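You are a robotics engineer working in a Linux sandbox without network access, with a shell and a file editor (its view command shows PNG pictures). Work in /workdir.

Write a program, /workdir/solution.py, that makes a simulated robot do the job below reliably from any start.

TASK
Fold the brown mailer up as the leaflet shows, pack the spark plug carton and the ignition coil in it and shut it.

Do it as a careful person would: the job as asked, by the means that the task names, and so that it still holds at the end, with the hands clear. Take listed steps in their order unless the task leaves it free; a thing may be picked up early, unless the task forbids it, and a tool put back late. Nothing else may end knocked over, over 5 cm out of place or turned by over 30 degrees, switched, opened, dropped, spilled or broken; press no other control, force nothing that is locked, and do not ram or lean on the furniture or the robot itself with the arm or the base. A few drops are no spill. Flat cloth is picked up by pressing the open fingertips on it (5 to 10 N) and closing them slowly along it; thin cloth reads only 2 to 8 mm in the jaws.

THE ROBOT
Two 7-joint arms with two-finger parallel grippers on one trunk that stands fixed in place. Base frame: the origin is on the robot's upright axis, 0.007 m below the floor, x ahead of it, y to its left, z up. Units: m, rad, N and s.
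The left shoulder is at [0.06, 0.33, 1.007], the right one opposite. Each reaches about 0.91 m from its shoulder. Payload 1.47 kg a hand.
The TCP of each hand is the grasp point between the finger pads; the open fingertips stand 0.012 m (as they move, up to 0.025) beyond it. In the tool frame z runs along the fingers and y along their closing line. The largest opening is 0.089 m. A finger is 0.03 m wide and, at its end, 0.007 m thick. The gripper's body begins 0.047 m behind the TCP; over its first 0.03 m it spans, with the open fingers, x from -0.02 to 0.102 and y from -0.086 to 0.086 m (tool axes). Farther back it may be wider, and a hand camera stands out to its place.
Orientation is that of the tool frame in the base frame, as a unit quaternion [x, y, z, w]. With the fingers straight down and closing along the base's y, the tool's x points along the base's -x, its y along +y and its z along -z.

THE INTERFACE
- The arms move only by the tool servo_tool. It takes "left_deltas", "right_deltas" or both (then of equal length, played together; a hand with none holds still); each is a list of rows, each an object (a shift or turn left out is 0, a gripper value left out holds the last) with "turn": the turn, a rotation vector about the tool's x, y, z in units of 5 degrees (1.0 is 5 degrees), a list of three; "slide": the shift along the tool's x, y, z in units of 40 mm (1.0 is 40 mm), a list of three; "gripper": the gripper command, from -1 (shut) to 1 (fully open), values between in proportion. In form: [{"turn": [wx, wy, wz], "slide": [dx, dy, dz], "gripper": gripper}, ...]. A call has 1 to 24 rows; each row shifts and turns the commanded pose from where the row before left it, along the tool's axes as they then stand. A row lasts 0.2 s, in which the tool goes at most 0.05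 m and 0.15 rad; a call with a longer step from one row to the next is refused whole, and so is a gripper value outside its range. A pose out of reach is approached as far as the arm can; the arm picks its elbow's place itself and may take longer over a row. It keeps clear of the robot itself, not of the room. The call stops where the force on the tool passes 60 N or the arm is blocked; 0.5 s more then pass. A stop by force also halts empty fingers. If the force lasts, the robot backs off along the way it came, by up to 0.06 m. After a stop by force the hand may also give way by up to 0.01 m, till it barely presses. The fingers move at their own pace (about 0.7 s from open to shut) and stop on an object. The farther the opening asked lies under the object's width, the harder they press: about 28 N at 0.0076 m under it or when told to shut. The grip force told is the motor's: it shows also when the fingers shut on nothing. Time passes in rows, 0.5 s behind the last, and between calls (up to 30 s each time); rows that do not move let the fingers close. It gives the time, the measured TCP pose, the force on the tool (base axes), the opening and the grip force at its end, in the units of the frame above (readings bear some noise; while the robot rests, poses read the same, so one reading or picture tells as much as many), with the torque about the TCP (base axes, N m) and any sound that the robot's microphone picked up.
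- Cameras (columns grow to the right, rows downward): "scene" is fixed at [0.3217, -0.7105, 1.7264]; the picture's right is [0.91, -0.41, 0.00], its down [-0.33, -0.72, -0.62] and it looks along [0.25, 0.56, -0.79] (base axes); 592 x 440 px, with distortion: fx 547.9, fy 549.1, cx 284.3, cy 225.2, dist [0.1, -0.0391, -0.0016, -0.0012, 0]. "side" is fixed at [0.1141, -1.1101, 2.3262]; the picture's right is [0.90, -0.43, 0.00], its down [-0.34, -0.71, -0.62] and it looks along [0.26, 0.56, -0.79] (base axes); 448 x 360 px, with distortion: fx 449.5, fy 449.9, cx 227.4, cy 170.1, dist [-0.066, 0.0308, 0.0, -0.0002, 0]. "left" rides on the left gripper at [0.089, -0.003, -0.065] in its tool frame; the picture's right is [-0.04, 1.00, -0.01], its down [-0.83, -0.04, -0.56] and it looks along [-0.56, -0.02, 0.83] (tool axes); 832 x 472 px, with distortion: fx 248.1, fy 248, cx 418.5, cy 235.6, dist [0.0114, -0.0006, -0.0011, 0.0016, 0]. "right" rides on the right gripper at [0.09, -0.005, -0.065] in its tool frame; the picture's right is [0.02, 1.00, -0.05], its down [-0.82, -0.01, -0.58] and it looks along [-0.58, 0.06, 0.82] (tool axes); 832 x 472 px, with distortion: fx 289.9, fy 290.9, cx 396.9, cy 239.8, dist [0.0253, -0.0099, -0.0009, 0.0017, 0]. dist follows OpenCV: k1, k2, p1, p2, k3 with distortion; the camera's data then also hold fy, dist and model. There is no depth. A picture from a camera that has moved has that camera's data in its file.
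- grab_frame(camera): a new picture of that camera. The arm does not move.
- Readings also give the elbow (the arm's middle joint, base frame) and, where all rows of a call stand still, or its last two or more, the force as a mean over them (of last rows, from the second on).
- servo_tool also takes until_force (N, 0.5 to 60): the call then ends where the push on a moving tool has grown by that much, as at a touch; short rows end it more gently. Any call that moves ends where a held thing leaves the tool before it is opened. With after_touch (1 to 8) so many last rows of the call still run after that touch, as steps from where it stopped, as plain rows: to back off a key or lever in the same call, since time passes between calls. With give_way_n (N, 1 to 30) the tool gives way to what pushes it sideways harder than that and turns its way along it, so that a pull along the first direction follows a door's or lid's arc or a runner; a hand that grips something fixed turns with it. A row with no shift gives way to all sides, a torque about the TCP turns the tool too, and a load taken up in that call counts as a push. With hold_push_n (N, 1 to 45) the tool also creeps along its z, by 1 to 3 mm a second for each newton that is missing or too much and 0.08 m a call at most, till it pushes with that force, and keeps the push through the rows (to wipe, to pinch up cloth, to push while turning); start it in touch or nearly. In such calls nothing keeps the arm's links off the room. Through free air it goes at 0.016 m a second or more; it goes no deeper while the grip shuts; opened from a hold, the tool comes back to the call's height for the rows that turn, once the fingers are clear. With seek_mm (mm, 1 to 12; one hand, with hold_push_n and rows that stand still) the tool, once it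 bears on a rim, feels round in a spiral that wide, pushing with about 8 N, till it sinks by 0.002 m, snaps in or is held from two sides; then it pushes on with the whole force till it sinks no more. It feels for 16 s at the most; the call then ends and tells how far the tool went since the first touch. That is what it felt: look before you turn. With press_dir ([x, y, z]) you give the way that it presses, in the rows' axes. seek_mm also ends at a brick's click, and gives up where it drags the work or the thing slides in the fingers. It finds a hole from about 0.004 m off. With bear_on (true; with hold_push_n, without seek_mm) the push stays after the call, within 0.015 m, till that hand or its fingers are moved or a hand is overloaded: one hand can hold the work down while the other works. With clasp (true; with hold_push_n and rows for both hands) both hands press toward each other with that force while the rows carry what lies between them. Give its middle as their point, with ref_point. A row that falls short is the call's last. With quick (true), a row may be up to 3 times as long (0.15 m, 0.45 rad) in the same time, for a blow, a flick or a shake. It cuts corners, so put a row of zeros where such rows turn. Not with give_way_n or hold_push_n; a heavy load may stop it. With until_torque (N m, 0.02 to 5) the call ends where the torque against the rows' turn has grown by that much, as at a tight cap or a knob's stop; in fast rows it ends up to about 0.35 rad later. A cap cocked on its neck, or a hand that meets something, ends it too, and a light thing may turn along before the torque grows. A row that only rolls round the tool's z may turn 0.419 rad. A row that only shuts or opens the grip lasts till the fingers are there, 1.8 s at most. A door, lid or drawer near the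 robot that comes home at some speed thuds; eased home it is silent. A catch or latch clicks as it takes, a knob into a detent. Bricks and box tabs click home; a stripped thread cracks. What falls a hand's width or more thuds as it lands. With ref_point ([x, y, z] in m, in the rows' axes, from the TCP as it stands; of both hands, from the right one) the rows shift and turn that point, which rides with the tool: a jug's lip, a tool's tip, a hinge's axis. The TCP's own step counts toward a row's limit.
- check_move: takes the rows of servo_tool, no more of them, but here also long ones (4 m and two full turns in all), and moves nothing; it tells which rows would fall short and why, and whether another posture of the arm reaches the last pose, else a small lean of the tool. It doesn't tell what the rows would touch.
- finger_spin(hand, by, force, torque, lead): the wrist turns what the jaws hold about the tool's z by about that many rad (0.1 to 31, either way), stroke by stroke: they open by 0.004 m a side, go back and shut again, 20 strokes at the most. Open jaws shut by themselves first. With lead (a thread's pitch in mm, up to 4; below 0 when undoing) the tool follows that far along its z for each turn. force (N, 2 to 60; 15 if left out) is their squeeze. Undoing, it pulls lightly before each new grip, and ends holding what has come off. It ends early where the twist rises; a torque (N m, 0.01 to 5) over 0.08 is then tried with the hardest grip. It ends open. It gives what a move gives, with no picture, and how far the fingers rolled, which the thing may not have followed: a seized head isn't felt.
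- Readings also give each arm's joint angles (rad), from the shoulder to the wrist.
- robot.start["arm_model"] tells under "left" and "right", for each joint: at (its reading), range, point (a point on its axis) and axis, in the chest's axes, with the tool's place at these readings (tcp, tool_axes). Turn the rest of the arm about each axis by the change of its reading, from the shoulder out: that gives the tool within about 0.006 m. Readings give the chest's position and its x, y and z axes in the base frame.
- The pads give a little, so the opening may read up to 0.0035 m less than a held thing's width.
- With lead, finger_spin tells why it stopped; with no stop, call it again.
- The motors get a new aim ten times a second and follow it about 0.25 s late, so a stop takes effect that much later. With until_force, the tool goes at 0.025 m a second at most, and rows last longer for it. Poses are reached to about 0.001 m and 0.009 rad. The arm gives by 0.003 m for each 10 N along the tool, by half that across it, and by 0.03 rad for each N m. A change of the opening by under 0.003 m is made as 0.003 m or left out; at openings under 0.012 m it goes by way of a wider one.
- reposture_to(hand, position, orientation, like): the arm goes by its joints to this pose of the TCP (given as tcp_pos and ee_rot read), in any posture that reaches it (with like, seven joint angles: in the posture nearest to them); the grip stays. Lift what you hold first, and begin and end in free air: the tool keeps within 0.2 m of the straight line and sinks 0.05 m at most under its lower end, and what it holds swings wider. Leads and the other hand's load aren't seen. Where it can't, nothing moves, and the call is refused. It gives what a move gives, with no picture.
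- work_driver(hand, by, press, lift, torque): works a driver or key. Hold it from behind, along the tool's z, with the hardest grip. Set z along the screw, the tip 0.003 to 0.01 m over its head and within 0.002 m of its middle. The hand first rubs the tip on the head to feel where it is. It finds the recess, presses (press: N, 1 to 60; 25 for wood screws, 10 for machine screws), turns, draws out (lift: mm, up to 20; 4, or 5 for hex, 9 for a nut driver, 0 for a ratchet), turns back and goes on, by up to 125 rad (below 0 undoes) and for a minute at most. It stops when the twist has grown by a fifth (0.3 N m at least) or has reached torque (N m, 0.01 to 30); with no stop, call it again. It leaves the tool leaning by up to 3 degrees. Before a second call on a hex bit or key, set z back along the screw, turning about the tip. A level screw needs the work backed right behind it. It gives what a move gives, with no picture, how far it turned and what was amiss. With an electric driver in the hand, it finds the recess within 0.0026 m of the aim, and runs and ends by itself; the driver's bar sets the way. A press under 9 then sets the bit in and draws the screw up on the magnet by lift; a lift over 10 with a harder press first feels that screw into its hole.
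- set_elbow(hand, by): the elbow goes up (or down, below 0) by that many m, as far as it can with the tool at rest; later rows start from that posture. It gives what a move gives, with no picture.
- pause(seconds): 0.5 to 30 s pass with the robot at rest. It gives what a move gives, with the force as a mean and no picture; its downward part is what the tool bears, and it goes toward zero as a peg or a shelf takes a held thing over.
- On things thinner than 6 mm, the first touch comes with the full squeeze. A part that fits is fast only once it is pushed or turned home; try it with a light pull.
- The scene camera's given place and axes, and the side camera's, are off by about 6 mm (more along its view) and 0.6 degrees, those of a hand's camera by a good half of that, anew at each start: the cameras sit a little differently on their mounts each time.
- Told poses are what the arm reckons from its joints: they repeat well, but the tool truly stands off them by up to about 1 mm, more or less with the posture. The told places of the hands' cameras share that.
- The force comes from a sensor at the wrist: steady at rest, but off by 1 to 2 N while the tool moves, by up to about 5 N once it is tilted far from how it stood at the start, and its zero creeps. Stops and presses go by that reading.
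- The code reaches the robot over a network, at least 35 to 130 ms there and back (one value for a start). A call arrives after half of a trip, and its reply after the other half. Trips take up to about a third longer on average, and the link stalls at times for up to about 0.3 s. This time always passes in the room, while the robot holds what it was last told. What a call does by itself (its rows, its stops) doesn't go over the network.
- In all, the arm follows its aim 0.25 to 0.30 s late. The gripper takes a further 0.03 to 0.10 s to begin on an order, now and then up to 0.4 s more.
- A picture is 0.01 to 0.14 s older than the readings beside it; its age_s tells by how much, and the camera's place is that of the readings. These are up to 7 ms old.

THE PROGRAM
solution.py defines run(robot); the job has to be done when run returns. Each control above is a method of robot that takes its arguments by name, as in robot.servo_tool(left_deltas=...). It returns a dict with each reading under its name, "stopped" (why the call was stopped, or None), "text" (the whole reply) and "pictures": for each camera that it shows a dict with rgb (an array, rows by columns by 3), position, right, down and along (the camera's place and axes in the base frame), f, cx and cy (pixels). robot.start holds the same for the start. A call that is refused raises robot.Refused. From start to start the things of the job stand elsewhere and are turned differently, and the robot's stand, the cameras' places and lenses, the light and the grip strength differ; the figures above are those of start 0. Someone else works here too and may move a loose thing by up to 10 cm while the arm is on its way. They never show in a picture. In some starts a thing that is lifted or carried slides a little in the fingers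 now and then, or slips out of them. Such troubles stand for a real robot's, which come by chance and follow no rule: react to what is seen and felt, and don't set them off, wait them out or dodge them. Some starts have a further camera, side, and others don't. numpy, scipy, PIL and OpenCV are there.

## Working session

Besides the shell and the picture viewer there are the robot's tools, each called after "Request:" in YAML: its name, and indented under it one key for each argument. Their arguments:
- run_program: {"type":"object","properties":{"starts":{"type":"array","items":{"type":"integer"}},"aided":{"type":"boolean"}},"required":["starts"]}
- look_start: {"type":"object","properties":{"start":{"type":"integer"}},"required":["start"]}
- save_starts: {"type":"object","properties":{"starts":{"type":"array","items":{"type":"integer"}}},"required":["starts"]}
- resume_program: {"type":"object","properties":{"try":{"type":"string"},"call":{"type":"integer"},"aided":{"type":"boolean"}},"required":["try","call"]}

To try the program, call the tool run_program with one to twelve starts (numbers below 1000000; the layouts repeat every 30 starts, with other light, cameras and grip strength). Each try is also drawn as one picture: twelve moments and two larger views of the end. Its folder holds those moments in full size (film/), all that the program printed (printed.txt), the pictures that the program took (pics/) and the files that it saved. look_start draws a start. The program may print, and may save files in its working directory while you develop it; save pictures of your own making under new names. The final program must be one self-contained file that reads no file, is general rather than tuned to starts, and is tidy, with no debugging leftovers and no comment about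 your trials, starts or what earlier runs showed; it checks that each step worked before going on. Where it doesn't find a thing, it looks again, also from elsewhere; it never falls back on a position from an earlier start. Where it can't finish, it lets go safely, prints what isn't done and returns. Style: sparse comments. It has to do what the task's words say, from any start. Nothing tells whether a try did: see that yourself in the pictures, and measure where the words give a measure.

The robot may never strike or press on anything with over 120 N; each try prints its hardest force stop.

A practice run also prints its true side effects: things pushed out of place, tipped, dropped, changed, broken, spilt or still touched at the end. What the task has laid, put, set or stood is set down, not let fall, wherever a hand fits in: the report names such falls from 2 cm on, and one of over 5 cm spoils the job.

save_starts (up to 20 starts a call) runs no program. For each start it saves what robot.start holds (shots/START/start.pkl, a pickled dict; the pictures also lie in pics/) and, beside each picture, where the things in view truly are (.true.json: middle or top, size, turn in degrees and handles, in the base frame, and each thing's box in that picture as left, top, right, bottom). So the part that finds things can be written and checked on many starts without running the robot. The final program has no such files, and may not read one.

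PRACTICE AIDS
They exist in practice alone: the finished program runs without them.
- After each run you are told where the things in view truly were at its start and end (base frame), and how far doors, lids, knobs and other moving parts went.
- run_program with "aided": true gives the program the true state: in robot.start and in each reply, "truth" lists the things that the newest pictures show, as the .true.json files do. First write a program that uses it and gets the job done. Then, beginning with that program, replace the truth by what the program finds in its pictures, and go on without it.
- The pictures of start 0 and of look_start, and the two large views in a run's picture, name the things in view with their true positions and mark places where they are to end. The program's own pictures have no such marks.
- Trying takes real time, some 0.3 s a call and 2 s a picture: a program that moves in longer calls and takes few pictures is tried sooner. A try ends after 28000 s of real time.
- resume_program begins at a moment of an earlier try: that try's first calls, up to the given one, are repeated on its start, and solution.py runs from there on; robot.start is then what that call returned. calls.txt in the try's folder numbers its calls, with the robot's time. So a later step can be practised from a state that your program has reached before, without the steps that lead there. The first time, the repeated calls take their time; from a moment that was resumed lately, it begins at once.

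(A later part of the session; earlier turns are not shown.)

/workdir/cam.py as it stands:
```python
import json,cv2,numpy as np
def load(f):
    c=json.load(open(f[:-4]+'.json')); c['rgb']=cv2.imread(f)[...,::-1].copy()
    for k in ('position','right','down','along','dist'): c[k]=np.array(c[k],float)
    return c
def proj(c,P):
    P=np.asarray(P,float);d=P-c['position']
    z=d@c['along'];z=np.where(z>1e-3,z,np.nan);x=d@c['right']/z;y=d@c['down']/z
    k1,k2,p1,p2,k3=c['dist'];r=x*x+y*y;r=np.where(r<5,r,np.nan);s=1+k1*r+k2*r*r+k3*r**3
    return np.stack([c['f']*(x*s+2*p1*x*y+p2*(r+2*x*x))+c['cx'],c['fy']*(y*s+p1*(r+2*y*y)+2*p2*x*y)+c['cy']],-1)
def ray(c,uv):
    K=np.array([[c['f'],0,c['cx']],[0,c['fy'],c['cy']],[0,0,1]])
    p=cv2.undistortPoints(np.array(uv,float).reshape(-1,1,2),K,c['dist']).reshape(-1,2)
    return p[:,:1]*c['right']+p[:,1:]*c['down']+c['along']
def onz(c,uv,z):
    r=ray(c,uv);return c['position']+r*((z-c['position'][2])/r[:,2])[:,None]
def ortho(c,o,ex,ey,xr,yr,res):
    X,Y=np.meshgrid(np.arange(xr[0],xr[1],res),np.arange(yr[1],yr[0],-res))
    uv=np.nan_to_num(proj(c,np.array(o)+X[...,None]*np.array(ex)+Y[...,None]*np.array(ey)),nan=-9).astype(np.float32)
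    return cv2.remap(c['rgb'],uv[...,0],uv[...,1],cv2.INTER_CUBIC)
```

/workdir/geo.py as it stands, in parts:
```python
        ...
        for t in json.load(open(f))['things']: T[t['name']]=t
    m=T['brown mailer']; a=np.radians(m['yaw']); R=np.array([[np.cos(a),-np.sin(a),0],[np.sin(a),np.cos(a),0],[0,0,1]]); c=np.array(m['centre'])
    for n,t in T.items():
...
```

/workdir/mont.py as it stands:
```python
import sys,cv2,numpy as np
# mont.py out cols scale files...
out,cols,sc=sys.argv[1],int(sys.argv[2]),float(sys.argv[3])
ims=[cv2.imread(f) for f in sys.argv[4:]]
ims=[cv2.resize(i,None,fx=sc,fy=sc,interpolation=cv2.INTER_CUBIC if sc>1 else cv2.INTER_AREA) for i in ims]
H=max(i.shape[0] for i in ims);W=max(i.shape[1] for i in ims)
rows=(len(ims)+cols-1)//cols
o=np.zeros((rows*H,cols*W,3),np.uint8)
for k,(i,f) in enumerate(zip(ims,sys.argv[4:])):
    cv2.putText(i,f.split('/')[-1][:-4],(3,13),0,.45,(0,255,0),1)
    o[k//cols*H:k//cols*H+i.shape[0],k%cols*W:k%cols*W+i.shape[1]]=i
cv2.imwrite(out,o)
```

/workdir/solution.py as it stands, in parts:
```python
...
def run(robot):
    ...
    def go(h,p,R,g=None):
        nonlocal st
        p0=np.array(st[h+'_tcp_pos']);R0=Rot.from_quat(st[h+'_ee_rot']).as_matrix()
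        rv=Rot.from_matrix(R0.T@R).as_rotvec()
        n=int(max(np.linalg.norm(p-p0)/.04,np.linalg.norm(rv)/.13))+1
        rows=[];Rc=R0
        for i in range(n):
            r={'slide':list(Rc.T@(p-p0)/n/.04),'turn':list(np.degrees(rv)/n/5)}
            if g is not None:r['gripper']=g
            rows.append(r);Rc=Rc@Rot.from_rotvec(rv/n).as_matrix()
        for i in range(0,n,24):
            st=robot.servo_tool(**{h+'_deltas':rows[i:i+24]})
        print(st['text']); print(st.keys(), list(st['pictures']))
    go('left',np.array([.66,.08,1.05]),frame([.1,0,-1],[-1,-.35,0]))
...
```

View /workdir/pics/a.png

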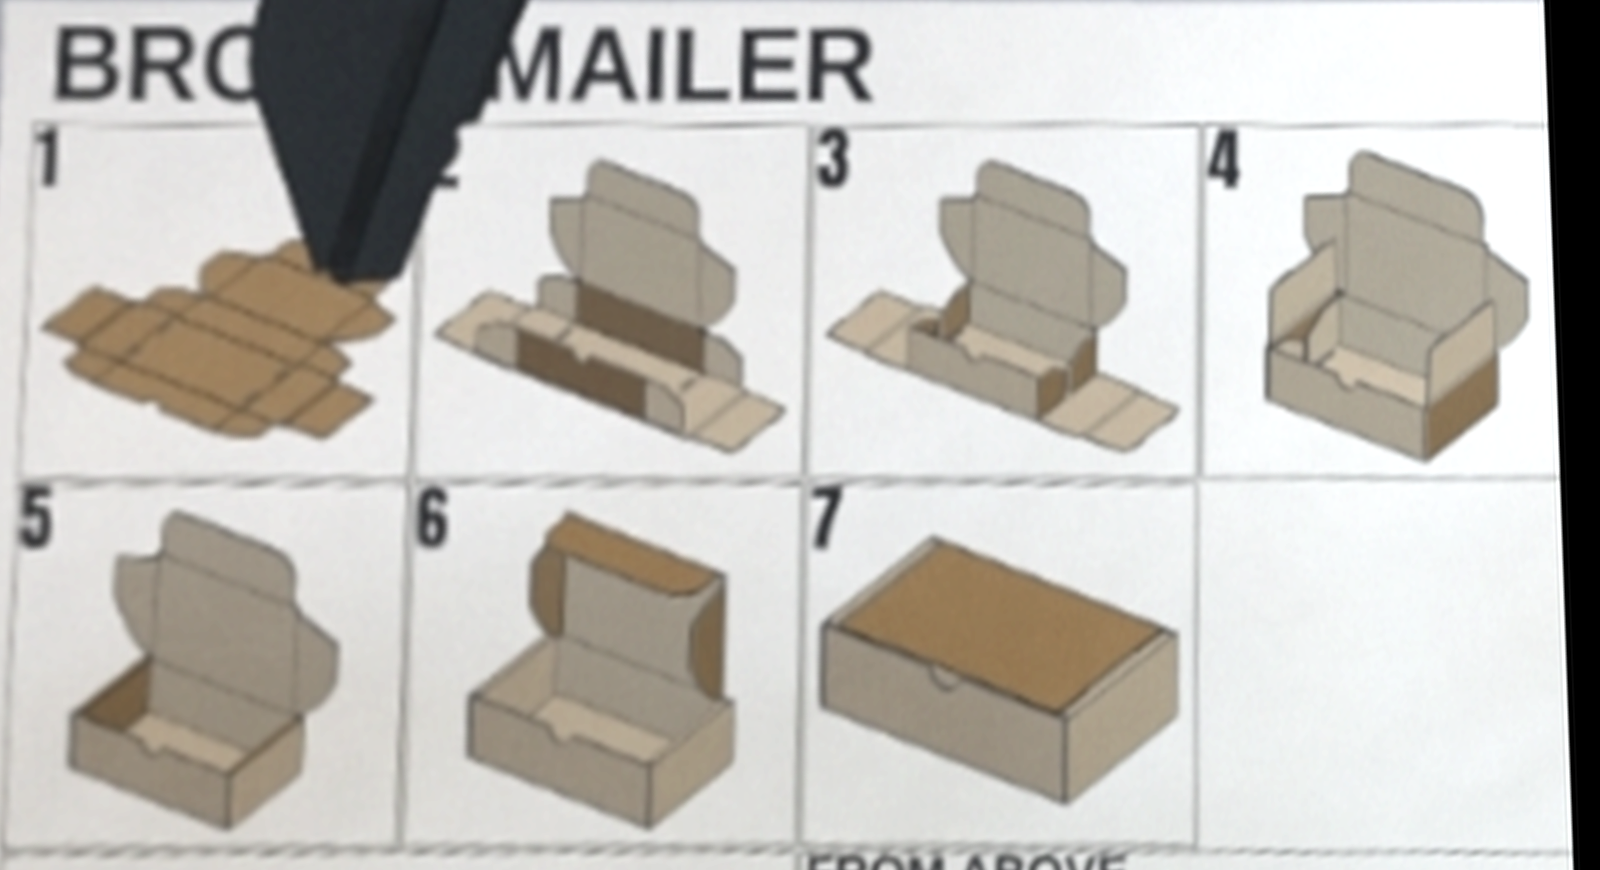

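View /workdir/pics/b.png

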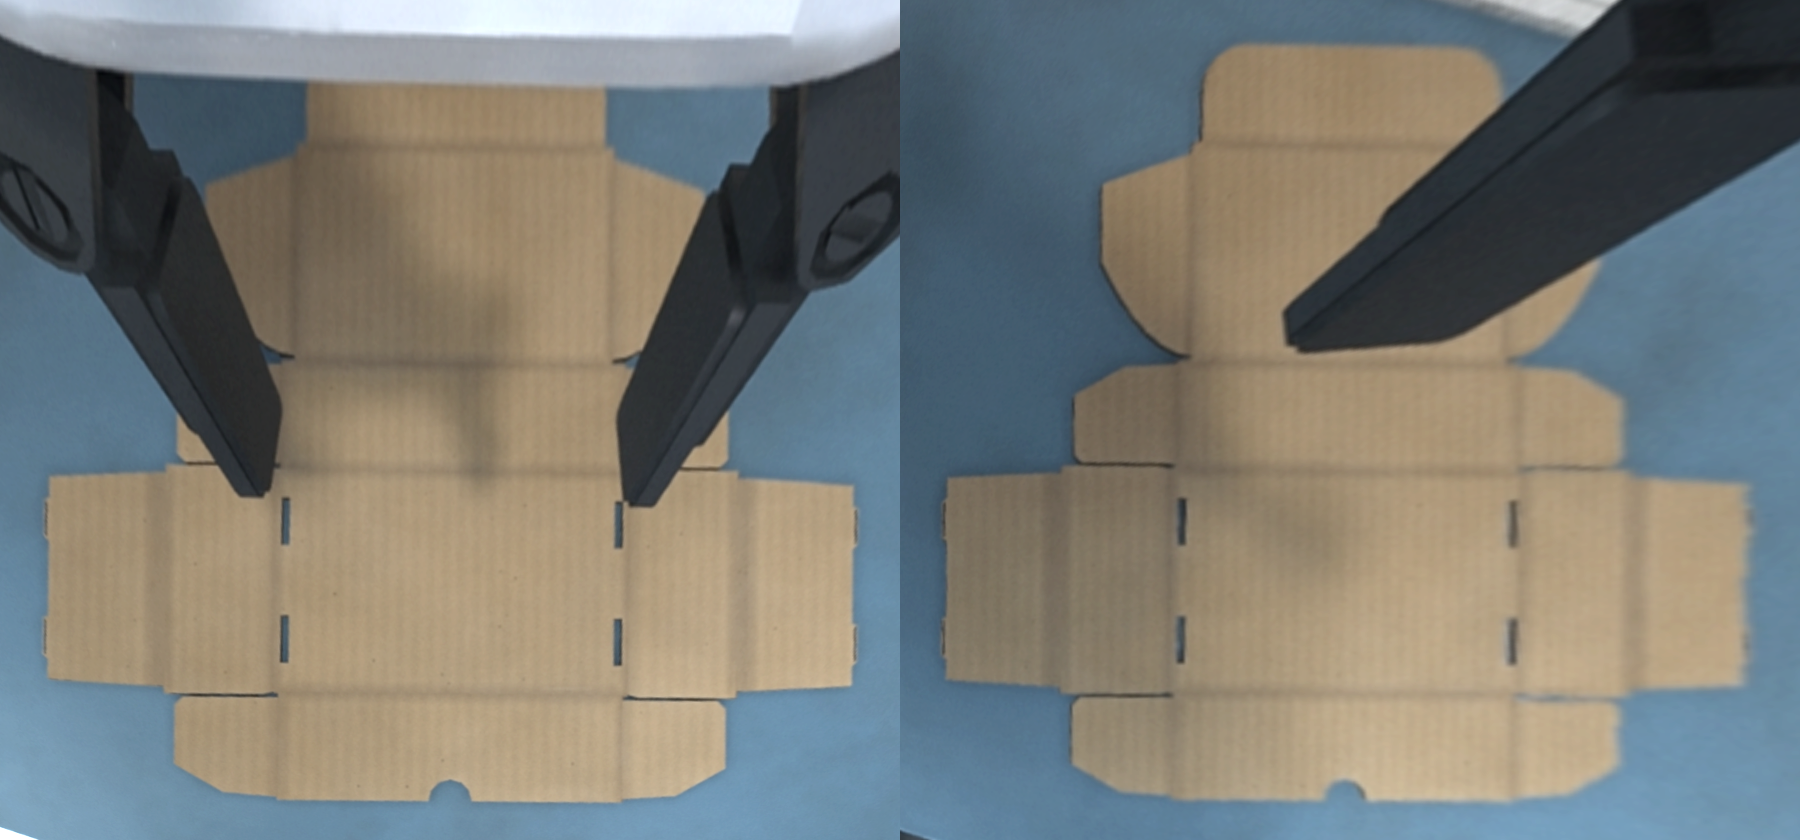

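```bash
cd /workdir; pip list 2>/dev/null | head -40; which gcc g++ cc; mkdir -p dev; cat > dev/base.py <<'E'
import numpy as np, cv2, pickle, time
from scipy.spatial.transform import Rotation as Rot

def unit(v):
    v=np.asarray(v,float); return v/np.linalg.norm(v)
def frame(z,x):
    z=unit(z);x=np.array(x,float);x=unit(x-z*(x@z))
    return np.c_[x,np.cross(z,x),z]
def rot(axis,deg): return Rot.from_rotvec(unit(axis)*np.radians(deg)).as_matrix()
def rz(deg): return rot([0,0,1],deg)
LOG=open('log.txt','w')
def log(*a):
    print(*[np.round(x,4).tolist() if isinstance(x,(np.ndarray,float)) else x for x in a],file=LOG);LOG.flush()

class Arm:
    def __init__(s,m,chest):
        s.q0=np.array(m['at']);s.lim=np.array(m['range']);s.pt=np.array(m['point'])+chest;s.ax=np.array([unit(a) for a in m['axis']])
        s.tcp=np.array(m['tcp'])+chest;s.R0=Rot.from_matrix(np.array(m['tool_axes']).T).as_matrix()
    def fk(s,q):
        Rs=Rot.from_rotvec(s.ax*(q-s.q0)[:,None]).as_matrix()
        R=np.eye(3);t=np.zeros(3);P=np.zeros((7,3));A=np.zeros((7,3))
        for i in range(7):
            P[i]=R@s.pt[i]+t;A[i]=R@s.ax[i];R=R@Rs[i];t=P[i]-R@s.pt[i]
        return R@s.tcp+t,R@s.R0,P,A
    def ik(s,p,R,q,pull=0.3,n=60):
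        q=np.array(q,float)
        for k in range(n):
            p1,R1,P,A=s.fk(q)
            e=np.r_[p-p1,Rot.from_matrix(R@R1.T).as_rotvec()*.3]
            J=np.vstack([np.cross(A,p1-P).T,A.T*.3])
            Ji=J.T@np.linalg.inv(J@J.T+1e-5*np.eye(6))
            z=np.zeros(7);z[2]=-q[2]*pull*(k<n-8)
            d=Ji@e+z-Ji@(J@z);d*=min(1,.4/(np.abs(d).max()+1e-9));q=q+d
            q[:6]=np.clip(q[:6],s.lim[:6,0],s.lim[:6,1])
            if np.abs(d).max()<1e-4:break
        q[6]=(q[6]+np.pi)%(2*np.pi)-np.pi
        return q,np.linalg.norm(e)

class Rig:
    def __init__(s,robot):
        s.r=robot;s.st=robot.start;s.p={};s.R={};s.g={};s.T={}
        for h in('left','right'):s.sync(h);s.g[h]=s.st[h+'_width']
        if 'arm_model' in s.st: s.arm={h:Arm(s.st['arm_model'][h],np.array(s.st['chest position'])) for h in('left','right')}
        s.note(s.st)
    def note(s,r):
        for t in r.get('truth') or []: s.T[t['name'].replace('brown mailer ','')]=t
    def pos(s,h):return np.array(s.st[h+'_tcp_pos'])
    def F(s,h):return np.array(s.st[h+'_wrist_force'])
    def sync(s,h):
        s.p[h]=s.pos(h);s.R[h]=Rot.from_quat(s.st[h+'_ee_rot']).as_matrix()
    def path(s,h,ways,v):
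        out=[];p0,R0=s.p[h],s.R[h]
        for w in ways:
            p,R=np.array(w[0],float),(w[1] if w[1] is not None else R0);g=w[2] if len(w)>2 else None
            rv=Rot.from_matrix(R0.T@R).as_rotvec()
            n=int(max(np.linalg.norm(p-p0)/(v*.2),np.linalg.norm(rv)/.14))+1
            for i in range(1,n+1):out.append((p0+(p-p0)*i/n,R0@Rot.from_rotvec(rv*i/n).as_matrix(),g))
            p0,R0=p,R
        return out
    def move(s,ways,v=.2,still=0,**kw):
        P={h:s.path(h,w,v) for h,w in ways.items()}
        n=max(map(len,P.values()))+still
        for h in P:P[h]+=[P[h][-1]]*(n-len(P[h]))
        for i in range(0,n,24):
            a={}
            for h in P:
                rows=[]
                for p,R,g in P[h][i:i+24]:
                    r={'slide':(s.R[h].T@(p-s.p[h])/.04).tolist(),'turn':(np.degrees(Rot.from_matrix(s.R[h].T@R).as_rotvec())/5).tolist()}
                    if g is not None:r['gripper']=float(np.clip(g/.0888*2-1,-1,1));s.g[h]=g
                    rows.append(r);s.p[h],s.R[h]=p,R
                a[h+'_deltas']=rows
            s.st=s.r.servo_tool(**a,**kw)
            ex=[l for l in s.st['text'].split('\n') if not l.startswith(('clock','left_','right_','chest','stops so','left joints','right joints'))]
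            if ex:log('  !',ex)
            if s.st['stopped'] or 'hold_push_n' in kw:
                for h in P:s.sync(h)
                if s.st['stopped']:return False
        return True
    def go(s,h,p,R=None,g=None,**kw):return s.move({h:[(p,R,g)]},**kw)
    def show(s,h,tag=''):log(tag,h,'t',s.st['clock'],'cmd',s.p[h],'err',np.round((s.pos(h)-s.p[h])*1000,1),'F',s.F(h),'w',s.st[h+'_width'],'q',np.round(s.st[h+'_joint angles'],2))
    def repose(s,h,p,R):
        a=s.arm[h];d=p-a.pt[0];az=np.arctan2(d[1],d[0])*a.ax[0][2]
        q,e=a.ik(np.array(p),R,[az,0,0,2,0,1.1,0]);log('repose',h,q,e)
        s.st=s.r.reposture_to(hand=h,position=list(map(float,p)),orientation=Rot.from_matrix(R).as_quat().tolist(),like=q.tolist());s.sync(h);s.show(h,'reposed')
    def pic(s,c):
        r=s.r.grab_frame(camera=c);s.note(r);s.seen=[t['name'].replace('brown mailer ','') for t in r.get('truth') or []];return r['pictures'][c]
    def ang(s,tag='',c='scene'):
        s.pic(c);m=s.T['brown mailer']
        log(tag,'t',s.st['clock'],m['centre'],m['yaw'],m.get('tilt'),{''.join(w[0] for w in n.split()):s.T[n]['now'] for n in s.seen if s.T[n].get('now')})
E
cat > dev/e1.py <<'E'
def run(robot):
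    r=Rig(robot)
    r.go('right',[.42,-.3,1.05])
    r.repose('right',np.array([.5,-.15,.95]),frame([0,0,-1],[1,0,0]))
    r.repose('left',np.array([.5,.15,1.0]),frame([0,0,-1],[0.3,1,0]))
    r.go('left',[.5,.06,.98],frame([0,-.75,-.66],[0,1,0]))
    r.show('left')
    for g in (.0888,.06,.03,0):
        r.go('right',[.5,-.10,1.02],None,g,still=5);r.show('right');r.pic('left')
    for a in (45,90,135,180):
        r.go('right',[.5,-.12,1.02],frame([0,0,-1],rz(a)[:,0]),still=1);r.show('right');r.pic('left')
        if a==90:
            for g in (.03,.06,.0888,0):
                r.go('right',[.5,-.12,1.02],None,g,still=5);r.show('right')
                if g:r.pic('left')
    r.move({'right':[([.5,-.10,1.02],frame([0,0,-1],rz(a)[:,0])) for a in (90,0,-90)]},still=1)
    for g in (0,.03,.06,.0888):
        r.go('right',[.5,-.10,1.02],None,g,still=5);r.show('right');r.pic('left')
E
cat dev/base.py dev/e1.py > solution.py
```

```text
which: no gcc in (/usr/local/sbin:/usr/local/bin:/usr/sbin:/usr/bin:/sbin:/bin)
which: no g++ in (/usr/local/sbin:/usr/local/bin:/usr/sbin:/usr/bin:/sbin:/bin)
which: no cc in (/usr/local/sbin:/usr/local/bin:/usr/sbin:/usr/bin:/sbin:/bin)
```

Request:
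run_program:
  starts: [24]
  aided: true

```text
start 24: the program ran to its end; ended at 57 s after 37 calls; force stops 0; side effects: none; picture: runs/004_start24/film.png
truly, at the start (base frame, m): brown mailer middle [0.583, 0.053, 0.751], turned -53.0 degrees; spark plug carton middle [0.647, 0.321, 0.763], turned -150.0 degrees; brown mailer inside top [0.586, 0.056, 0.752], turned -53.0 degrees; ignition coil middle [0.647, -0.319, 0.76], turned 89.0 degrees; brown mailer left inner wall middle [0.476, 0.194, 0.751], turned to 0.0 degrees (shut 90.0, open 0.0); brown mailer left wall top middle [0.494, 0.171, 0.751], turned to 0.0 degrees (shut 90.0, open 0.0); brown mailer left outer wall middle [0.512, 0.147, 0.751], turned to -0.0 degrees (shut 90.0, open 0.0); brown mailer left back ear middle [0.581, 0.192, 0.751], turned to 0.0 degrees (shut 90.0, open 0.0); brown mailer left front ear middle [0.45, 0.093, 0.751], turned to -0.0 degrees (shut 90.0, open 0.0); brown mailer right front ear middle [0.585, -0.085, 0.751], turned to -0.0 degrees (shut 90.0, open 0.0); brown mailer left lid wing middle [0.656, 0.234, 0.751], turned to 0.0 degrees (shut 90.0, open 0.0); brown mailer front wall middle [0.517, 0.003, 0.751], turned to 0.0 degrees (shut 90.0, open 0.0); brown mailer back wall middle [0.65, 0.104, 0.751], turned to -0.0 degrees (shut 90.0, open 0.0); brown mailer right outer wall middle [0.653, -0.04, 0.751], turned to -0.0 degrees (shut 90.0, open 0.0); brown mailer right wall top middle [0.672, -0.064, 0.751], turned to 0.0 degrees (shut 90.0, open 0.0); brown mailer lid middle [0.715, 0.153, 0.751], turned to -0.0 degrees (shut 90.0, open 0.0)
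truly, at the end (base frame, m): brown mailer middle [0.583, 0.053, 0.751], turned -53.0 degrees; spark plug carton middle [0.647, 0.321, 0.763], turned -150.0 degrees; brown mailer inside top [0.586, 0.056, 0.752], turned -53.0 degrees; ignition coil middle [0.647, -0.319, 0.76], turned 89.0 degrees; brown mailer front wall middle [0.517, 0.003, 0.751], turned to 0.0 degrees (shut 90.0, open 0.0); brown mailer left front ear middle [0.45, 0.093, 0.751], turned to -0.0 degrees (shut 90.0, open 0.0); brown mailer left outer wall middle [0.512, 0.147, 0.751], turned to -0.0 degrees (shut 90.0, open 0.0); brown mailer left wall top middle [0.494, 0.171, 0.751], turned to 0.0 degrees (shut 90.0, open 0.0); brown mailer left inner wall middle [0.476, 0.194, 0.751], turned to 0.0 degrees (shut 90.0, open 0.0); brown mailer left back ear middle [0.581, 0.192, 0.751], turned to 0.0 degrees (shut 90.0, open 0.0); brown mailer back wall middle [0.65, 0.104, 0.751], turned to -0.0 degrees (shut 90.0, open 0.0); brown mailer right front ear middle [0.585, -0.085, 0.751], turned to -0.0 degrees (shut 90.0, open 0.0); brown mailer right outer wall middle [0.653, -0.04, 0.751], turned to -0.0 degrees (shut 90.0, open 0.0); brown mailer right wall top middle [0.672, -0.064, 0.751], turned to 0.0 degrees (shut 90.0, open 0.0); brown mailer right back ear middle [0.715, 0.014, 0.751], turned to 0.0 degrees (shut 90.0, open 0.0); brown mailer left lid wing middle [0.656, 0.234, 0.751], turned to 0.0 degrees (shut 90.0, open 0.0)
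truly, parts that move: brown mailer left inner wall turns from 90 (shut) to 0 (open) degrees: 0 at the start, 0 to 0 on the way, 0 at the end; brown mailer left wall top turns from 90 (shut) to 0 (open) degrees: 0 at the start, 0 to 0 on the way, 0 at the end; brown mailer left outer wall turns from 90 (shut) to 0 (open) degrees: -0 at the start, -0 to -0 on the way, -0 at the end; brown mailer left back ear turns from 90 (shut) to 0 (open) degrees: 0 at the start, 0 to 0 on the way, 0 at the end; brown mailer left front ear turns from 90 (shut) to 0 (open) degrees: -0 at the start, -0 to -0 on the way, -0 at the end; brown mailer right front ear turns from 90 (shut) to 0 (open) degrees: -0 at the start, -0 to -0 on the way, -0 at the end; brown mailer left lid wing turns from 90 (shut) to 0 (open) degrees: 0 at the start, 0 to 0 on the way, 0 at the end; brown mailer front wall turns from 90 (shut) to 0 (open) degrees: 0 at the start, 0 to 0 on the way, 0 at the end
```

```bash
cd /workdir; d=$(ls -d runs/* | tail -1); ls $d $d/pics | grep -v json | tr '\n' ' '; cat $d/log.txt || cat log.txt
```

```text
runs/004_start24: calls.txt film film.png log.txt pics printed.txt solution.py  runs/004_start24/pics: 000_left.png 000_right.png 000_scene.png 000_side.png 008_left.png 011_left.png 013_left.png 015_left.png 018_left.png 020_left.png 022_left.png 025_left.png 027_left.png 031_left.png 033_left.png 039_left.png 041_left.png 043_left.png 046_left.png repose right [0.3882, 0.0357, -0.0001, 2.0495, -0.0, 1.0564, 0.3881] 0.0
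reposed right t 5.8 cmd [0.5, -0.1497, 0.9496] err [0.0, 0.0, 0.0] F [0.0, -0.2, 0.4] w 0.0887 q [0.57, 0.04, -0.18, 2.05, 0.01, 1.06, 0.39]
repose left [0.3887, -0.0013, 0.0001, 1.9464, 0.0, 1.1964, 1.668] 0.0
reposed left t 11.8 cmd [0.4998, 0.15, 1.0] err [0.0, 0.0, 0.0] F [0.2, 0.1, 0.3] w 0.0887 q [0.25, 0.0, 0.14, 1.95, -0.0, 1.2, 1.68]
 left t 13.8 cmd [0.5, 0.06, 0.98] err [0.2, 0.0, 0.6] F [0.2, -1.4, 0.6] w 0.0887 q [0.19, 0.02, 0.08, 2.17, 1.05, 0.99, 1.21]
 right t 16.0 cmd [0.5, -0.1, 1.02] err [-0.4, 0.0, 0.5] F [0.3, -0.1, 0.0] w 0.0887 q [0.61, 0.06, -0.13, 1.81, 0.01, 1.27, 0.48]
 right t 18.1 cmd [0.5, -0.1, 1.02] err [-0.4, -0.1, 0.5] F [-0.1, -0.1, 0.0] w 0.06 q [0.61, 0.06, -0.13, 1.81, 0.01, 1.27, 0.48]
 right t 20.3 cmd [0.5, -0.1, 1.02] err [-0.4, -0.1, 0.5] F [0.0, -0.1, 0.0] w 0.0299 q [0.61, 0.06, -0.13, 1.81, 0.01, 1.27, 0.48]
 right t 22.6 cmd [0.5, -0.1, 1.02] err [-0.4, -0.1, 0.5] F [0.1, -0.2, 0.1] w 0.0 q [0.61, 0.06, -0.13, 1.81, 0.01, 1.27, 0.48]
 right t 24.6 cmd [0.5, -0.12, 1.02] err [-0.5, -0.5, 0.5] F [-0.2, 0.4, 0.0] w 0.0 q [0.56, 0.02, -0.12, 1.86, 0.0, 1.25, -0.34]
 right t 26.7 cmd [0.5, -0.12, 1.02] err [-0.6, -0.2, 0.4] F [0.0, 0.1, -0.2] w 0.0 q [0.54, 0.02, -0.1, 1.86, 0.0, 1.25, -1.13]
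 right t 29.0 cmd [0.5, -0.12, 1.02] err [-0.6, -0.2, 0.4] F [0.1, 0.0, 0.0] w 0.0299 q [0.54, 0.02, -0.1, 1.86, 0.0, 1.25, -1.13]
 right t 31.1 cmd [0.5, -0.12, 1.02] err [-0.6, -0.2, 0.4] F [0.0, 0.1, 0.2] w 0.06 q [0.54, 0.02, -0.1, 1.86, 0.0, 1.25, -1.13]
 right t 33.1 cmd [0.5, -0.12, 1.02] err [-0.6, -0.2, 0.4] F [-0.1, 0.0, 0.2] w 0.0887 q [0.54, 0.02, -0.1, 1.86, 0.0, 1.25, -1.13]
 right t 35.6 cmd [0.5, -0.12, 1.02] err [-0.6, -0.2, 0.4] F [0.1, 0.0, 0.1] w 0.0 q [0.54, 0.02, -0.1, 1.86, 0.0, 1.25, -1.13]
 right t 37.6 cmd [0.5, -0.12, 1.02] err [-0.4, -0.6, 0.5] F [-0.1, 0.0, 0.2] w 0.0 q [0.52, 0.03, -0.08, 1.86, 0.01, 1.25, -1.92]
 right t 39.7 cmd [0.5, -0.12, 1.02] err [-0.2, -0.6, 0.5] F [-0.1, -0.1, 0.1] w 0.0 q [0.5, 0.02, -0.06, 1.86, 0.0, 1.25, -2.7]
 right t 50.2 cmd [0.5, -0.1, 1.02] err [-0.4, -0.8, 0.6] F [0.1, -0.2, 0.0] w 0.0 q [0.56, 0.06, -0.08, 1.82, 0.01, 1.26, 2.04]
 right t 52.4 cmd [0.5, -0.1, 1.02] err [-0.4, -0.8, 0.6] F [0.0, 0.0, 0.0] w 0.0299 q [0.56, 0.06, -0.08, 1.82, 0.01, 1.26, 2.04]
 right t 54.5 cmd [0.5, -0.1, 1.02] err [-0.4, -0.8, 0.6] F [0.1, 0.0, 0.1] w 0.06 q [0.56, 0.06, -0.08, 1.82, 0.01, 1.26, 2.04]
 right t 56.8 cmd [0.5, -0.1, 1.02] err [-0.4, -0.8, 0.6] F [0.0, -0.2, 0.2] w 0.0887 q [0.56, 0.06, -0.08, 1.82, 0.01, 1.26, 2.04]
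```

```bash
cd /workdir; python3 - <<'E'
from cam import *
def view(n,o,ex):
    c=load('runs/004_start24/pics/%03d_left.png'%n)
    im=ortho(c,o,ex,[0,0,1],(-.09,.09),(-.04,.11),.0004)
    im=(255*(im/255.)**.55).astype(np.uint8)[...,::-1].copy()
    for x in range(-80,90,10):
        for z in range(-30,110,10):
            cv2.circle(im,(int((x+90)/.4),int((110-z)/.4)),2 if x==0 or z==0 else 1,(0,0,255) if x==0 or z==0 else (0,255,255),-1)
    return im
a=np.hstack([view(n,[.4996,-.1,1.0205],[-1,0,0]) for n in (8,11,13,15)])
b=np.hstack([view(n,[.4996,-.1+.012,1.0205],[-1,0,0]) for n in (39,41,43,46)])
cv2.imwrite('pics/a.png',np.vstack([a,b]))
E
cd runs/004_start24/pics; python3 ../../../mont.py /workdir/pics/b.png 2 1 015_left.png 018_left.png 039_left.png 046_left.png; python3 -c "import matplotlib, numba" 
```

```text
Traceback (most recent call last):
  File "<string>", line 1, in <module>
    import matplotlib, numba
ModuleNotFoundError: No module named 'matplotlib'
```

View /workdir/pics/b.png

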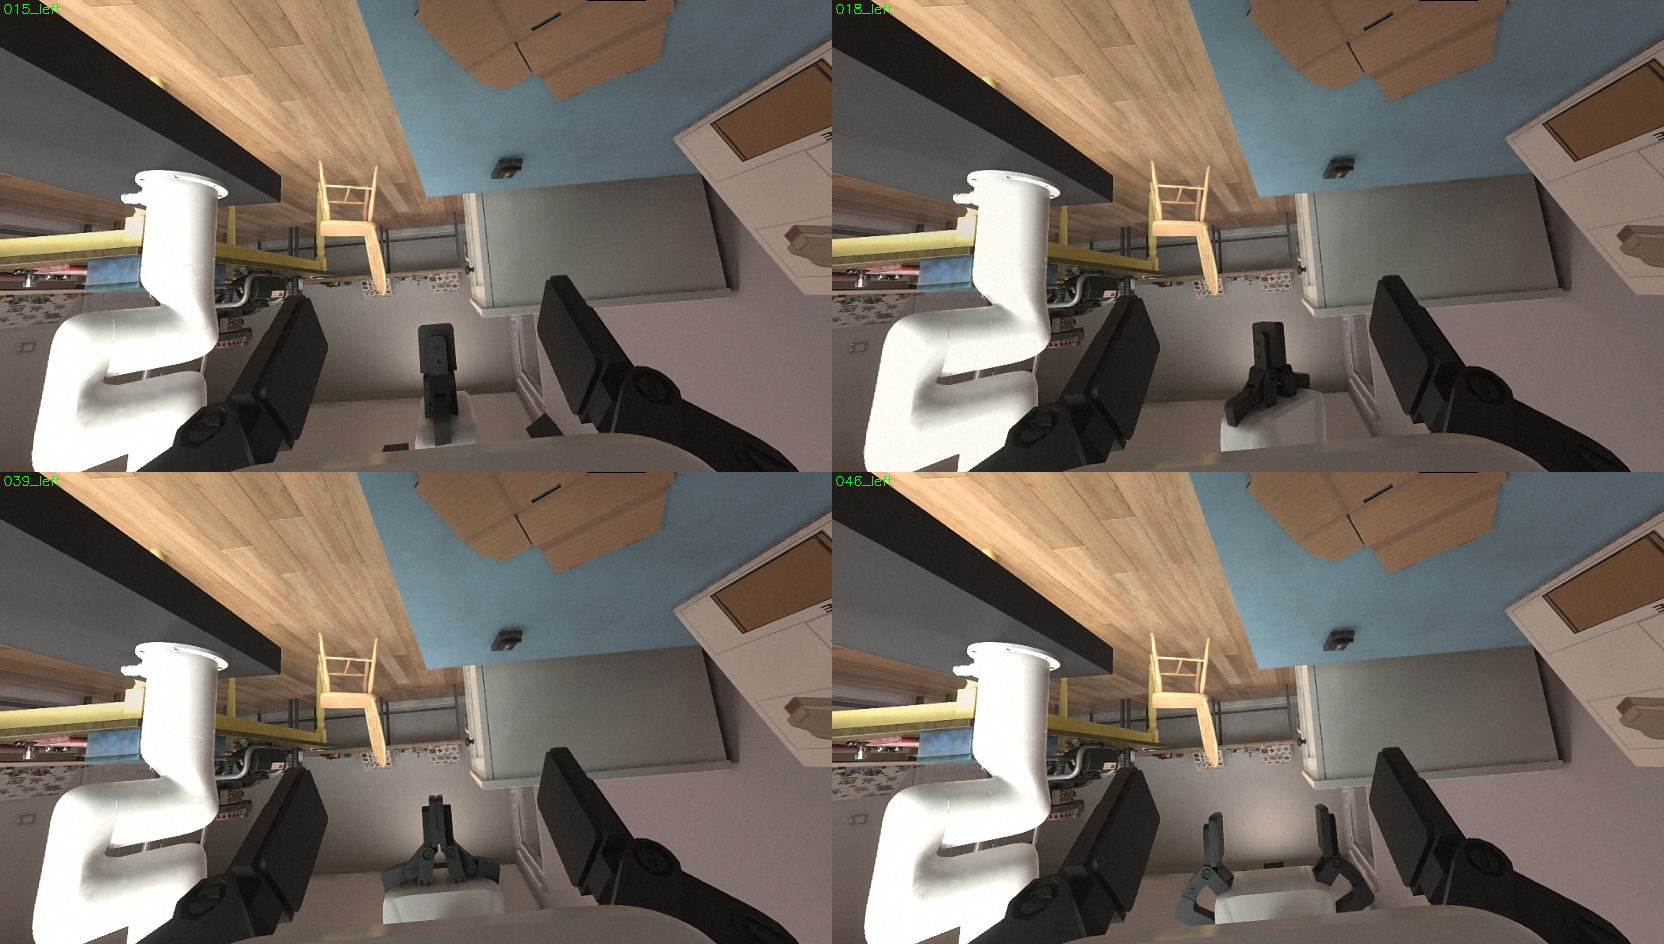

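View /workdir/pics/a.png

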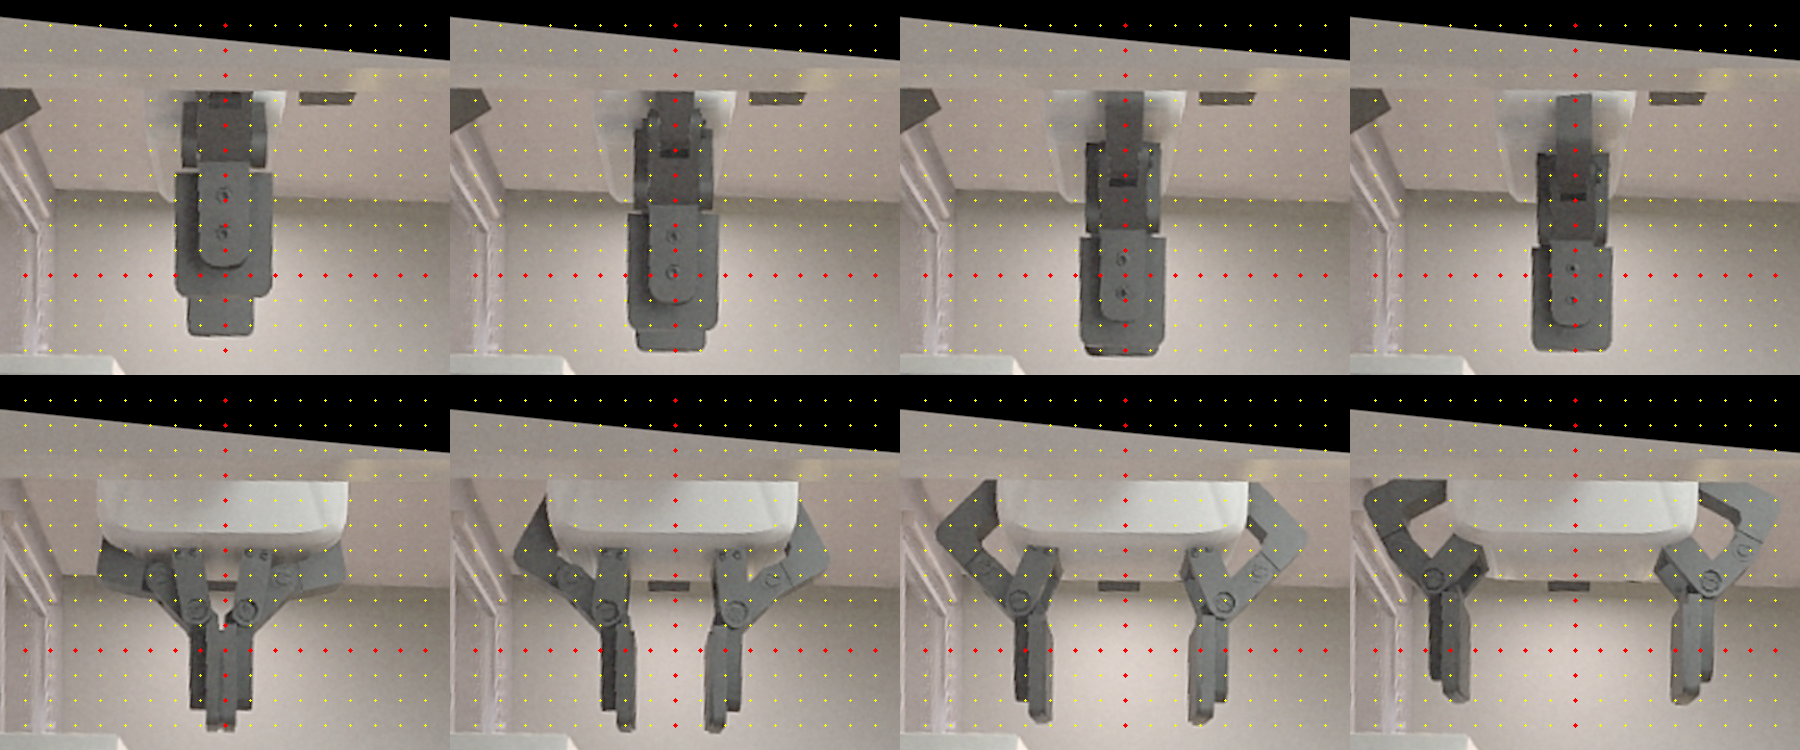

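```bash
cd /workdir; cat >> dev/base.py <<'E'

def tiplen(w): return np.sqrt(.055**2-(w/2-.009)**2)-.0299
class Box:
    """mailer frame in mm, z=0 on the table"""
    def __init__(s,r):s.r=r;s.update()
    def update(s,z=None):
        T=s.r.T;m=T['brown mailer'];yaw=m['yaw']
        s.o=np.array([*m['centre'][:2],z or m['foot_top_z'][0]]);s.R=rz(yaw)
    def P(s,p):return s.o+s.R@np.array(p,float)/1000
    def way(s,h,tip,R,g=None,off=(0,0,0)):
        w=s.r.g[h] if g is None else g
        R=s.R@R
        return (s.P(tip)-R@(np.array(off)/1000+[0,0,tiplen(w)]),R,g)
    def go(s,h,tip,R,g=None,off=(0,0,0),**kw):return s.r.move({h:[s.way(h,tip,R,g,off)]},**kw)
    def tip(s,h,off=(0,0,0)):
        R=Rot.from_quat(s.r.st[h+'_ee_rot']).as_matrix()
        return s.R.T@(s.r.pos(h)+R@(np.array(off)/1000+[0,0,tiplen(s.r.st[h+'_width'])])-s.o)*1000
    def show(s,h,tag='',off=(0,0,0)):log(tag,h,'t',s.r.st['clock'],'tip',np.round(s.tip(h,off),1),'F',np.round(s.R.T@s.r.F(h),1),'w',s.r.st[h+'_width'],'q',np.round(s.r.st[h+'_joint angles'],1))
E
cat > dev/e2.py <<'E'
def run(robot):
    r=Rig(robot);b=Box(r)
    RL=frame([.45,0,-1],[-1,0,0]);RR=frame([0,0,-1],[1,0,0])
    r.repose('right',*b.way('right',[50,-125,150],RR)[:2])
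    r.repose('left',*b.way('left',[-70,25,150],RL)[:2])
    oL=(14,0,0)
    r.move({'left':[b.way('left',[-70,30,12],RL,0,oL)],'right':[b.way('right',[45,-125,8],RR,0)]},still=3)
    b.show('left','',oL);b.show('right')
    b.go('left',[-70,30,-8],RL,off=oL,v=.01,until_force=4);b.show('left','touch',oL)
    r.move({'left':[(r.p['left'],None)]},still=4,hold_push_n=10,bear_on=True);b.show('left','hold',oL)
    b.go('right',[45,-125,-8],RR,v=.01,until_force=3);b.show('right','touch')
    z0=b.tip('right')[2]
    for dz in (-1,-.5,0,.3):
        b.go('right',[45,-125,z0+dz],RR,still=3);b.show('right',dz)
    o=(0,-6,0)
    for y in (-113,-112,-111,-110,-109.5,-109,-108.5,-108):
        b.go('right',[45,y,z0+.3],RR,off=o,v=.02,still=3);b.show('right',y,o)
        if abs((b.R.T@r.F('right'))[1])>2.5:break
    r.ang('pushed')
    L=-y-56.2
    for a in (5,10,20):
        t=np.radians(a);b.go('right',[45,-56.2-L*np.cos(t)+a*.1,z0+.3+L*np.sin(t)*.8],RR,off=o,v=.02,still=3);b.show('right',a,o);r.ang(a)
    b.show('left','hold',oL)
E
cat dev/base.py dev/e2.py > solution.py; cat > last.sh <<'E'
d=$(ls -d /workdir/runs/* | tail -1); echo $d; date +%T; cat $d/log.txt
E
```

```text
(no output)
```

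Request:
run_program:
  starts: [12]
  aided: true

```text
start 12: the program ran to its end; ended at 37 s after 22 calls; force stops 0; side effects: rt box is still touched; picture: runs/005_start12/film.png
truly, at the start (base frame, m): brown mailer middle [0.568, -0.137, 0.748], turned -71.0 degrees; spark plug carton middle [0.516, 0.196, 0.76], turned 141.0 degrees; brown mailer inside top [0.572, -0.135, 0.749], turned -71.0 degrees; ignition coil middle [0.675, -0.449, 0.757], turned 144.0 degrees; brown mailer left front ear middle [0.455, -0.057, 0.748], turned to -0.0 degrees (shut 90.0, open 0.0); brown mailer left inner wall middle [0.512, 0.031, 0.748], turned to 0.0 degrees (shut 90.0, open 0.0); brown mailer left wall top middle [0.521, 0.003, 0.748], turned to 0.0 degrees (shut 90.0, open 0.0); brown mailer right front ear middle [0.526, -0.268, 0.748], turned to -0.0 degrees (shut 90.0, open 0.0); brown mailer front wall middle [0.489, -0.163, 0.748], turned to 0.0 degrees (shut 90.0, open 0.0); brown mailer left outer wall middle [0.531, -0.026, 0.748], turned to -0.0 degrees (shut 90.0, open 0.0); brown mailer right outer wall middle [0.605, -0.248, 0.748], turned to -0.0 degrees (shut 90.0, open 0.0); brown mailer right wall top middle [0.615, -0.276, 0.748], turned to 0.0 degrees (shut 90.0, open 0.0); brown mailer right inner wall middle [0.624, -0.304, 0.748], turned to 0.0 degrees (shut 90.0, open 0.0); brown mailer left back ear middle [0.611, -0.005, 0.748], turned to 0.0 degrees (shut 90.0, open 0.0); brown mailer right back ear middle [0.681, -0.216, 0.748], turned to 0.0 degrees (shut 90.0, open 0.0); brown mailer back wall middle [0.647, -0.11, 0.748], turned to -0.0 degrees (shut 90.0, open 0.0)
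truly, at the end (base frame, m): brown mailer middle [0.569, -0.137, 0.748], turned -71.0 degrees; spark plug carton middle [0.516, 0.196, 0.76], turned 141.0 degrees; brown mailer inside top [0.572, -0.136, 0.749], turned -71.0 degrees; ignition coil middle [0.675, -0.449, 0.757], turned 144.0 degrees; brown mailer front wall middle [0.49, -0.163, 0.748], turned to -0.0 degrees (shut 90.0, open 0.0); brown mailer left outer wall middle [0.531, -0.026, 0.748], turned to 0.0 degrees (shut 90.0, open 0.0); brown mailer left back ear middle [0.611, -0.005, 0.748], turned to 0.0 degrees (shut 90.0, open 0.0); brown mailer right front ear middle [0.526, -0.269, 0.748], turned to 0.0 degrees (shut 90.0, open 0.0); brown mailer back wall middle [0.648, -0.111, 0.748], turned to 0.0 degrees (shut 90.0, open 0.0); brown mailer left wall top middle [0.522, 0.002, 0.748], turned to -0.0 degrees (shut 90.0, open 0.0); brown mailer left inner wall middle [0.513, 0.03, 0.748], turned to -0.0 degrees (shut 90.0, open 0.0); brown mailer left front ear middle [0.455, -0.058, 0.748], turned to 0.0 degrees (shut 90.0, open 0.0); brown mailer right outer wall middle [0.606, -0.248, 0.748], turned to -0.0 degrees (shut 90.0, open 0.0); brown mailer left lid wing middle [0.696, 0.011, 0.748], turned to 0.0 degrees (shut 90.0, open 0.0); brown mailer lid middle [0.726, -0.084, 0.748], turned to -0.0 degrees (shut 90.0, open 0.0); brown mailer right wall top middle [0.615, -0.277, 0.748], turned to -0.0 degrees (shut 90.0, open 0.0)
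truly, parts that move: brown mailer left front ear turns from 90 (shut) to 0 (open) degrees: -0 at the start, -0 to -0 on the way, 0 at the end; brown mailer left inner wall turns from 90 (shut) to 0 (open) degrees: 0 at the start, 0 to 0 on the way, -0 at the end; brown mailer left wall top turns from 90 (shut) to 0 (open) degrees: 0 at the start, 0 to 0 on the way, -0 at the end; brown mailer right front ear turns from 90 (shut) to 0 (open) degrees: -0 at the start, -0 to -0 on the way, 0 at the end; brown mailer front wall turns from 90 (shut) to 0 (open) degrees: 0 at the start, 0 to 0 on the way, -0 at the end; brown mailer left outer wall turns from 90 (shut) to 0 (open) degrees: -0 at the start, -0 to -0 on the way, 0 at the end; brown mailer right outer wall turns from 90 (shut) to 0 (open) degrees: -0 at the start, -0 to -0 on the way, -0 at the end; brown mailer right wall top turns from 90 (shut) to 0 (open) degrees: 0 at the start, 0 to 0 on the way, -0 at the end
```

```bash
cd /workdir; sh last.sh
```

```text
/workdir/runs/005_start12
04:54:03
repose right [0.2529, -0.0941, 0.0005, 2.3206, 0.0001, 0.9152, 1.4924] 0.0
reposed right t 5.2 cmd [0.4662, -0.2251, 0.909] err [0.0, 0.0, 0.0] F [0.2, -0.2, -0.1] w 0.0887 q [0.34, -0.09, -0.08, 2.32, -0.01, 0.92, 1.51]
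repose left [0.5977, 0.4095, -0.0006, 1.7928, 0.426, 0.6375, 2.1936] 0.0
reposed left t 11.2 cmd [0.5666, -0.0585, 0.9088] err [0.0, 0.0, 0.0] F [-0.3, 0.4, -0.2] w 0.0887 q [0.62, 0.41, -0.02, 1.79, 0.44, 0.64, 2.19]
 left t 13.2 tip [-70.7, 30.4, 11.4] F [-0.0, -0.1, 0.0] w 0.0 q [0.6, 0.7, 0.1, 1.8, 0.5, 0.4, 2.0]
 right t 13.2 tip [44.2, -124.9, 8.2] F [-0.2, 0.1, -0.1] w 0.0 q [0.3, 0.2, -0.1, 2.4, 0.0, 0.5, 1.5]
  ! ["stopped in row 8 (left hand): the force on the tool changed by as much as was asked; the commanded pose now lies on the row's line, as far along as the tool got"]
touch left t 15.3 tip [-69.8, 30.9, 2.2] F [-0.0, 0.2, 0.4] w 0.0 q [0.6, 0.7, 0.1, 1.8, 0.6, 0.4, 2.0]
hold left t 17.0 tip [-67.4, 31.9, 1.9] F [-4.2, -2.0, 8.5] w 0.0 q [0.6, 0.7, 0.1, 1.8, 0.6, 0.4, 2.0]
  ! ["stopped in row 7 (right hand): the force on the tool changed by as much as was asked; the commanded pose now lies on the row's line, as far along as the tool got"]
touch right t 19.0 tip [43.6, -125.3, -0.8] F [-0.2, -0.3, 0.0] w 0.0 q [0.3, 0.2, -0.1, 2.4, 0.0, 0.5, 1.5]
-1 right t 20.4 tip [45.0, -124.5, -0.6] F [-1.6, -0.1, 2.5] w 0.0 q [0.3, 0.2, -0.1, 2.4, 0.0, 0.5, 1.5]
-0.5 right t 21.8 tip [45.1, -124.5, -0.6] F [-1.6, 0.2, 2.6] w 0.0 q [0.3, 0.2, -0.1, 2.4, 0.0, 0.5, 1.5]
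0 right t 23.3 tip [45.0, -124.8, -0.6] F [-0.3, -0.1, -0.1] w 0.0 q [0.3, 0.2, -0.1, 2.4, 0.0, 0.5, 1.5]
0.3 right t 24.7 tip [45.0, -124.6, -0.5] F [-0.3, -0.1, 0.1] w 0.0 q [0.3, 0.2, -0.1, 2.4, 0.0, 0.5, 1.5]
-113 right t 26.3 tip [45.4, -112.7, -0.2] F [0.2, -0.4, 0.0] w 0.0 q [0.3, 0.2, -0.1, 2.4, 0.0, 0.5, 1.5]
-112 right t 27.7 tip [45.0, -112.3, -0.2] F [-0.1, -0.3, 0.0] w 0.0 q [0.3, 0.2, -0.1, 2.4, 0.0, 0.5, 1.5]
-111 right t 29.2 tip [45.6, -110.9, 0.2] F [-0.2, -0.9, 1.3] w 0.0 q [0.3, 0.2, -0.1, 2.4, 0.0, 0.5, 1.5]
-110 right t 30.6 tip [45.5, -110.3, 0.6] F [-0.7, -2.2, 4.0] w 0.0 q [0.3, 0.2, -0.1, 2.4, 0.0, 0.5, 1.5]
-109.5 right t 32.0 tip [45.5, -110.3, 0.6] F [-0.7, -2.6, 4.1] w 0.0 q [0.3, 0.2, -0.1, 2.4, 0.0, 0.5, 1.5]
pushed t 32.0 [0.569, -0.137, 0.748] -71.0 0 {}
5 right t 33.5 tip [45.5, -108.2, 2.8] F [-0.1, -0.4, -0.3] w 0.0 q [0.3, 0.2, -0.1, 2.4, 0.0, 0.5, 1.5]
5 t 33.5 [0.569, -0.137, 0.748] -71.0 0 {}
10 right t 35.1 tip [45.4, -106.9, 7.5] F [-0.3, 0.1, -0.2] w 0.0 q [0.3, 0.2, -0.1, 2.4, 0.0, 0.5, 1.5]
10 t 35.1 [0.569, -0.137, 0.748] -71.0 0 {}
20 right t 36.8 tip [45.2, -104.3, 13.9] F [0.0, 0.0, 0.1] w 0.0 q [0.3, 0.2, -0.1, 2.4, 0.0, 0.6, 1.5]
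20 t 36.8 [0.569, -0.137, 0.748] -71.0 0 {}
hold left t 36.8 tip [-67.0, 32.1, 2.0] F [-3.5, -1.6, 8.2] w 0.0 q [0.6, 0.7, 0.1, 1.8, 0.6, 0.4, 2.0]
```

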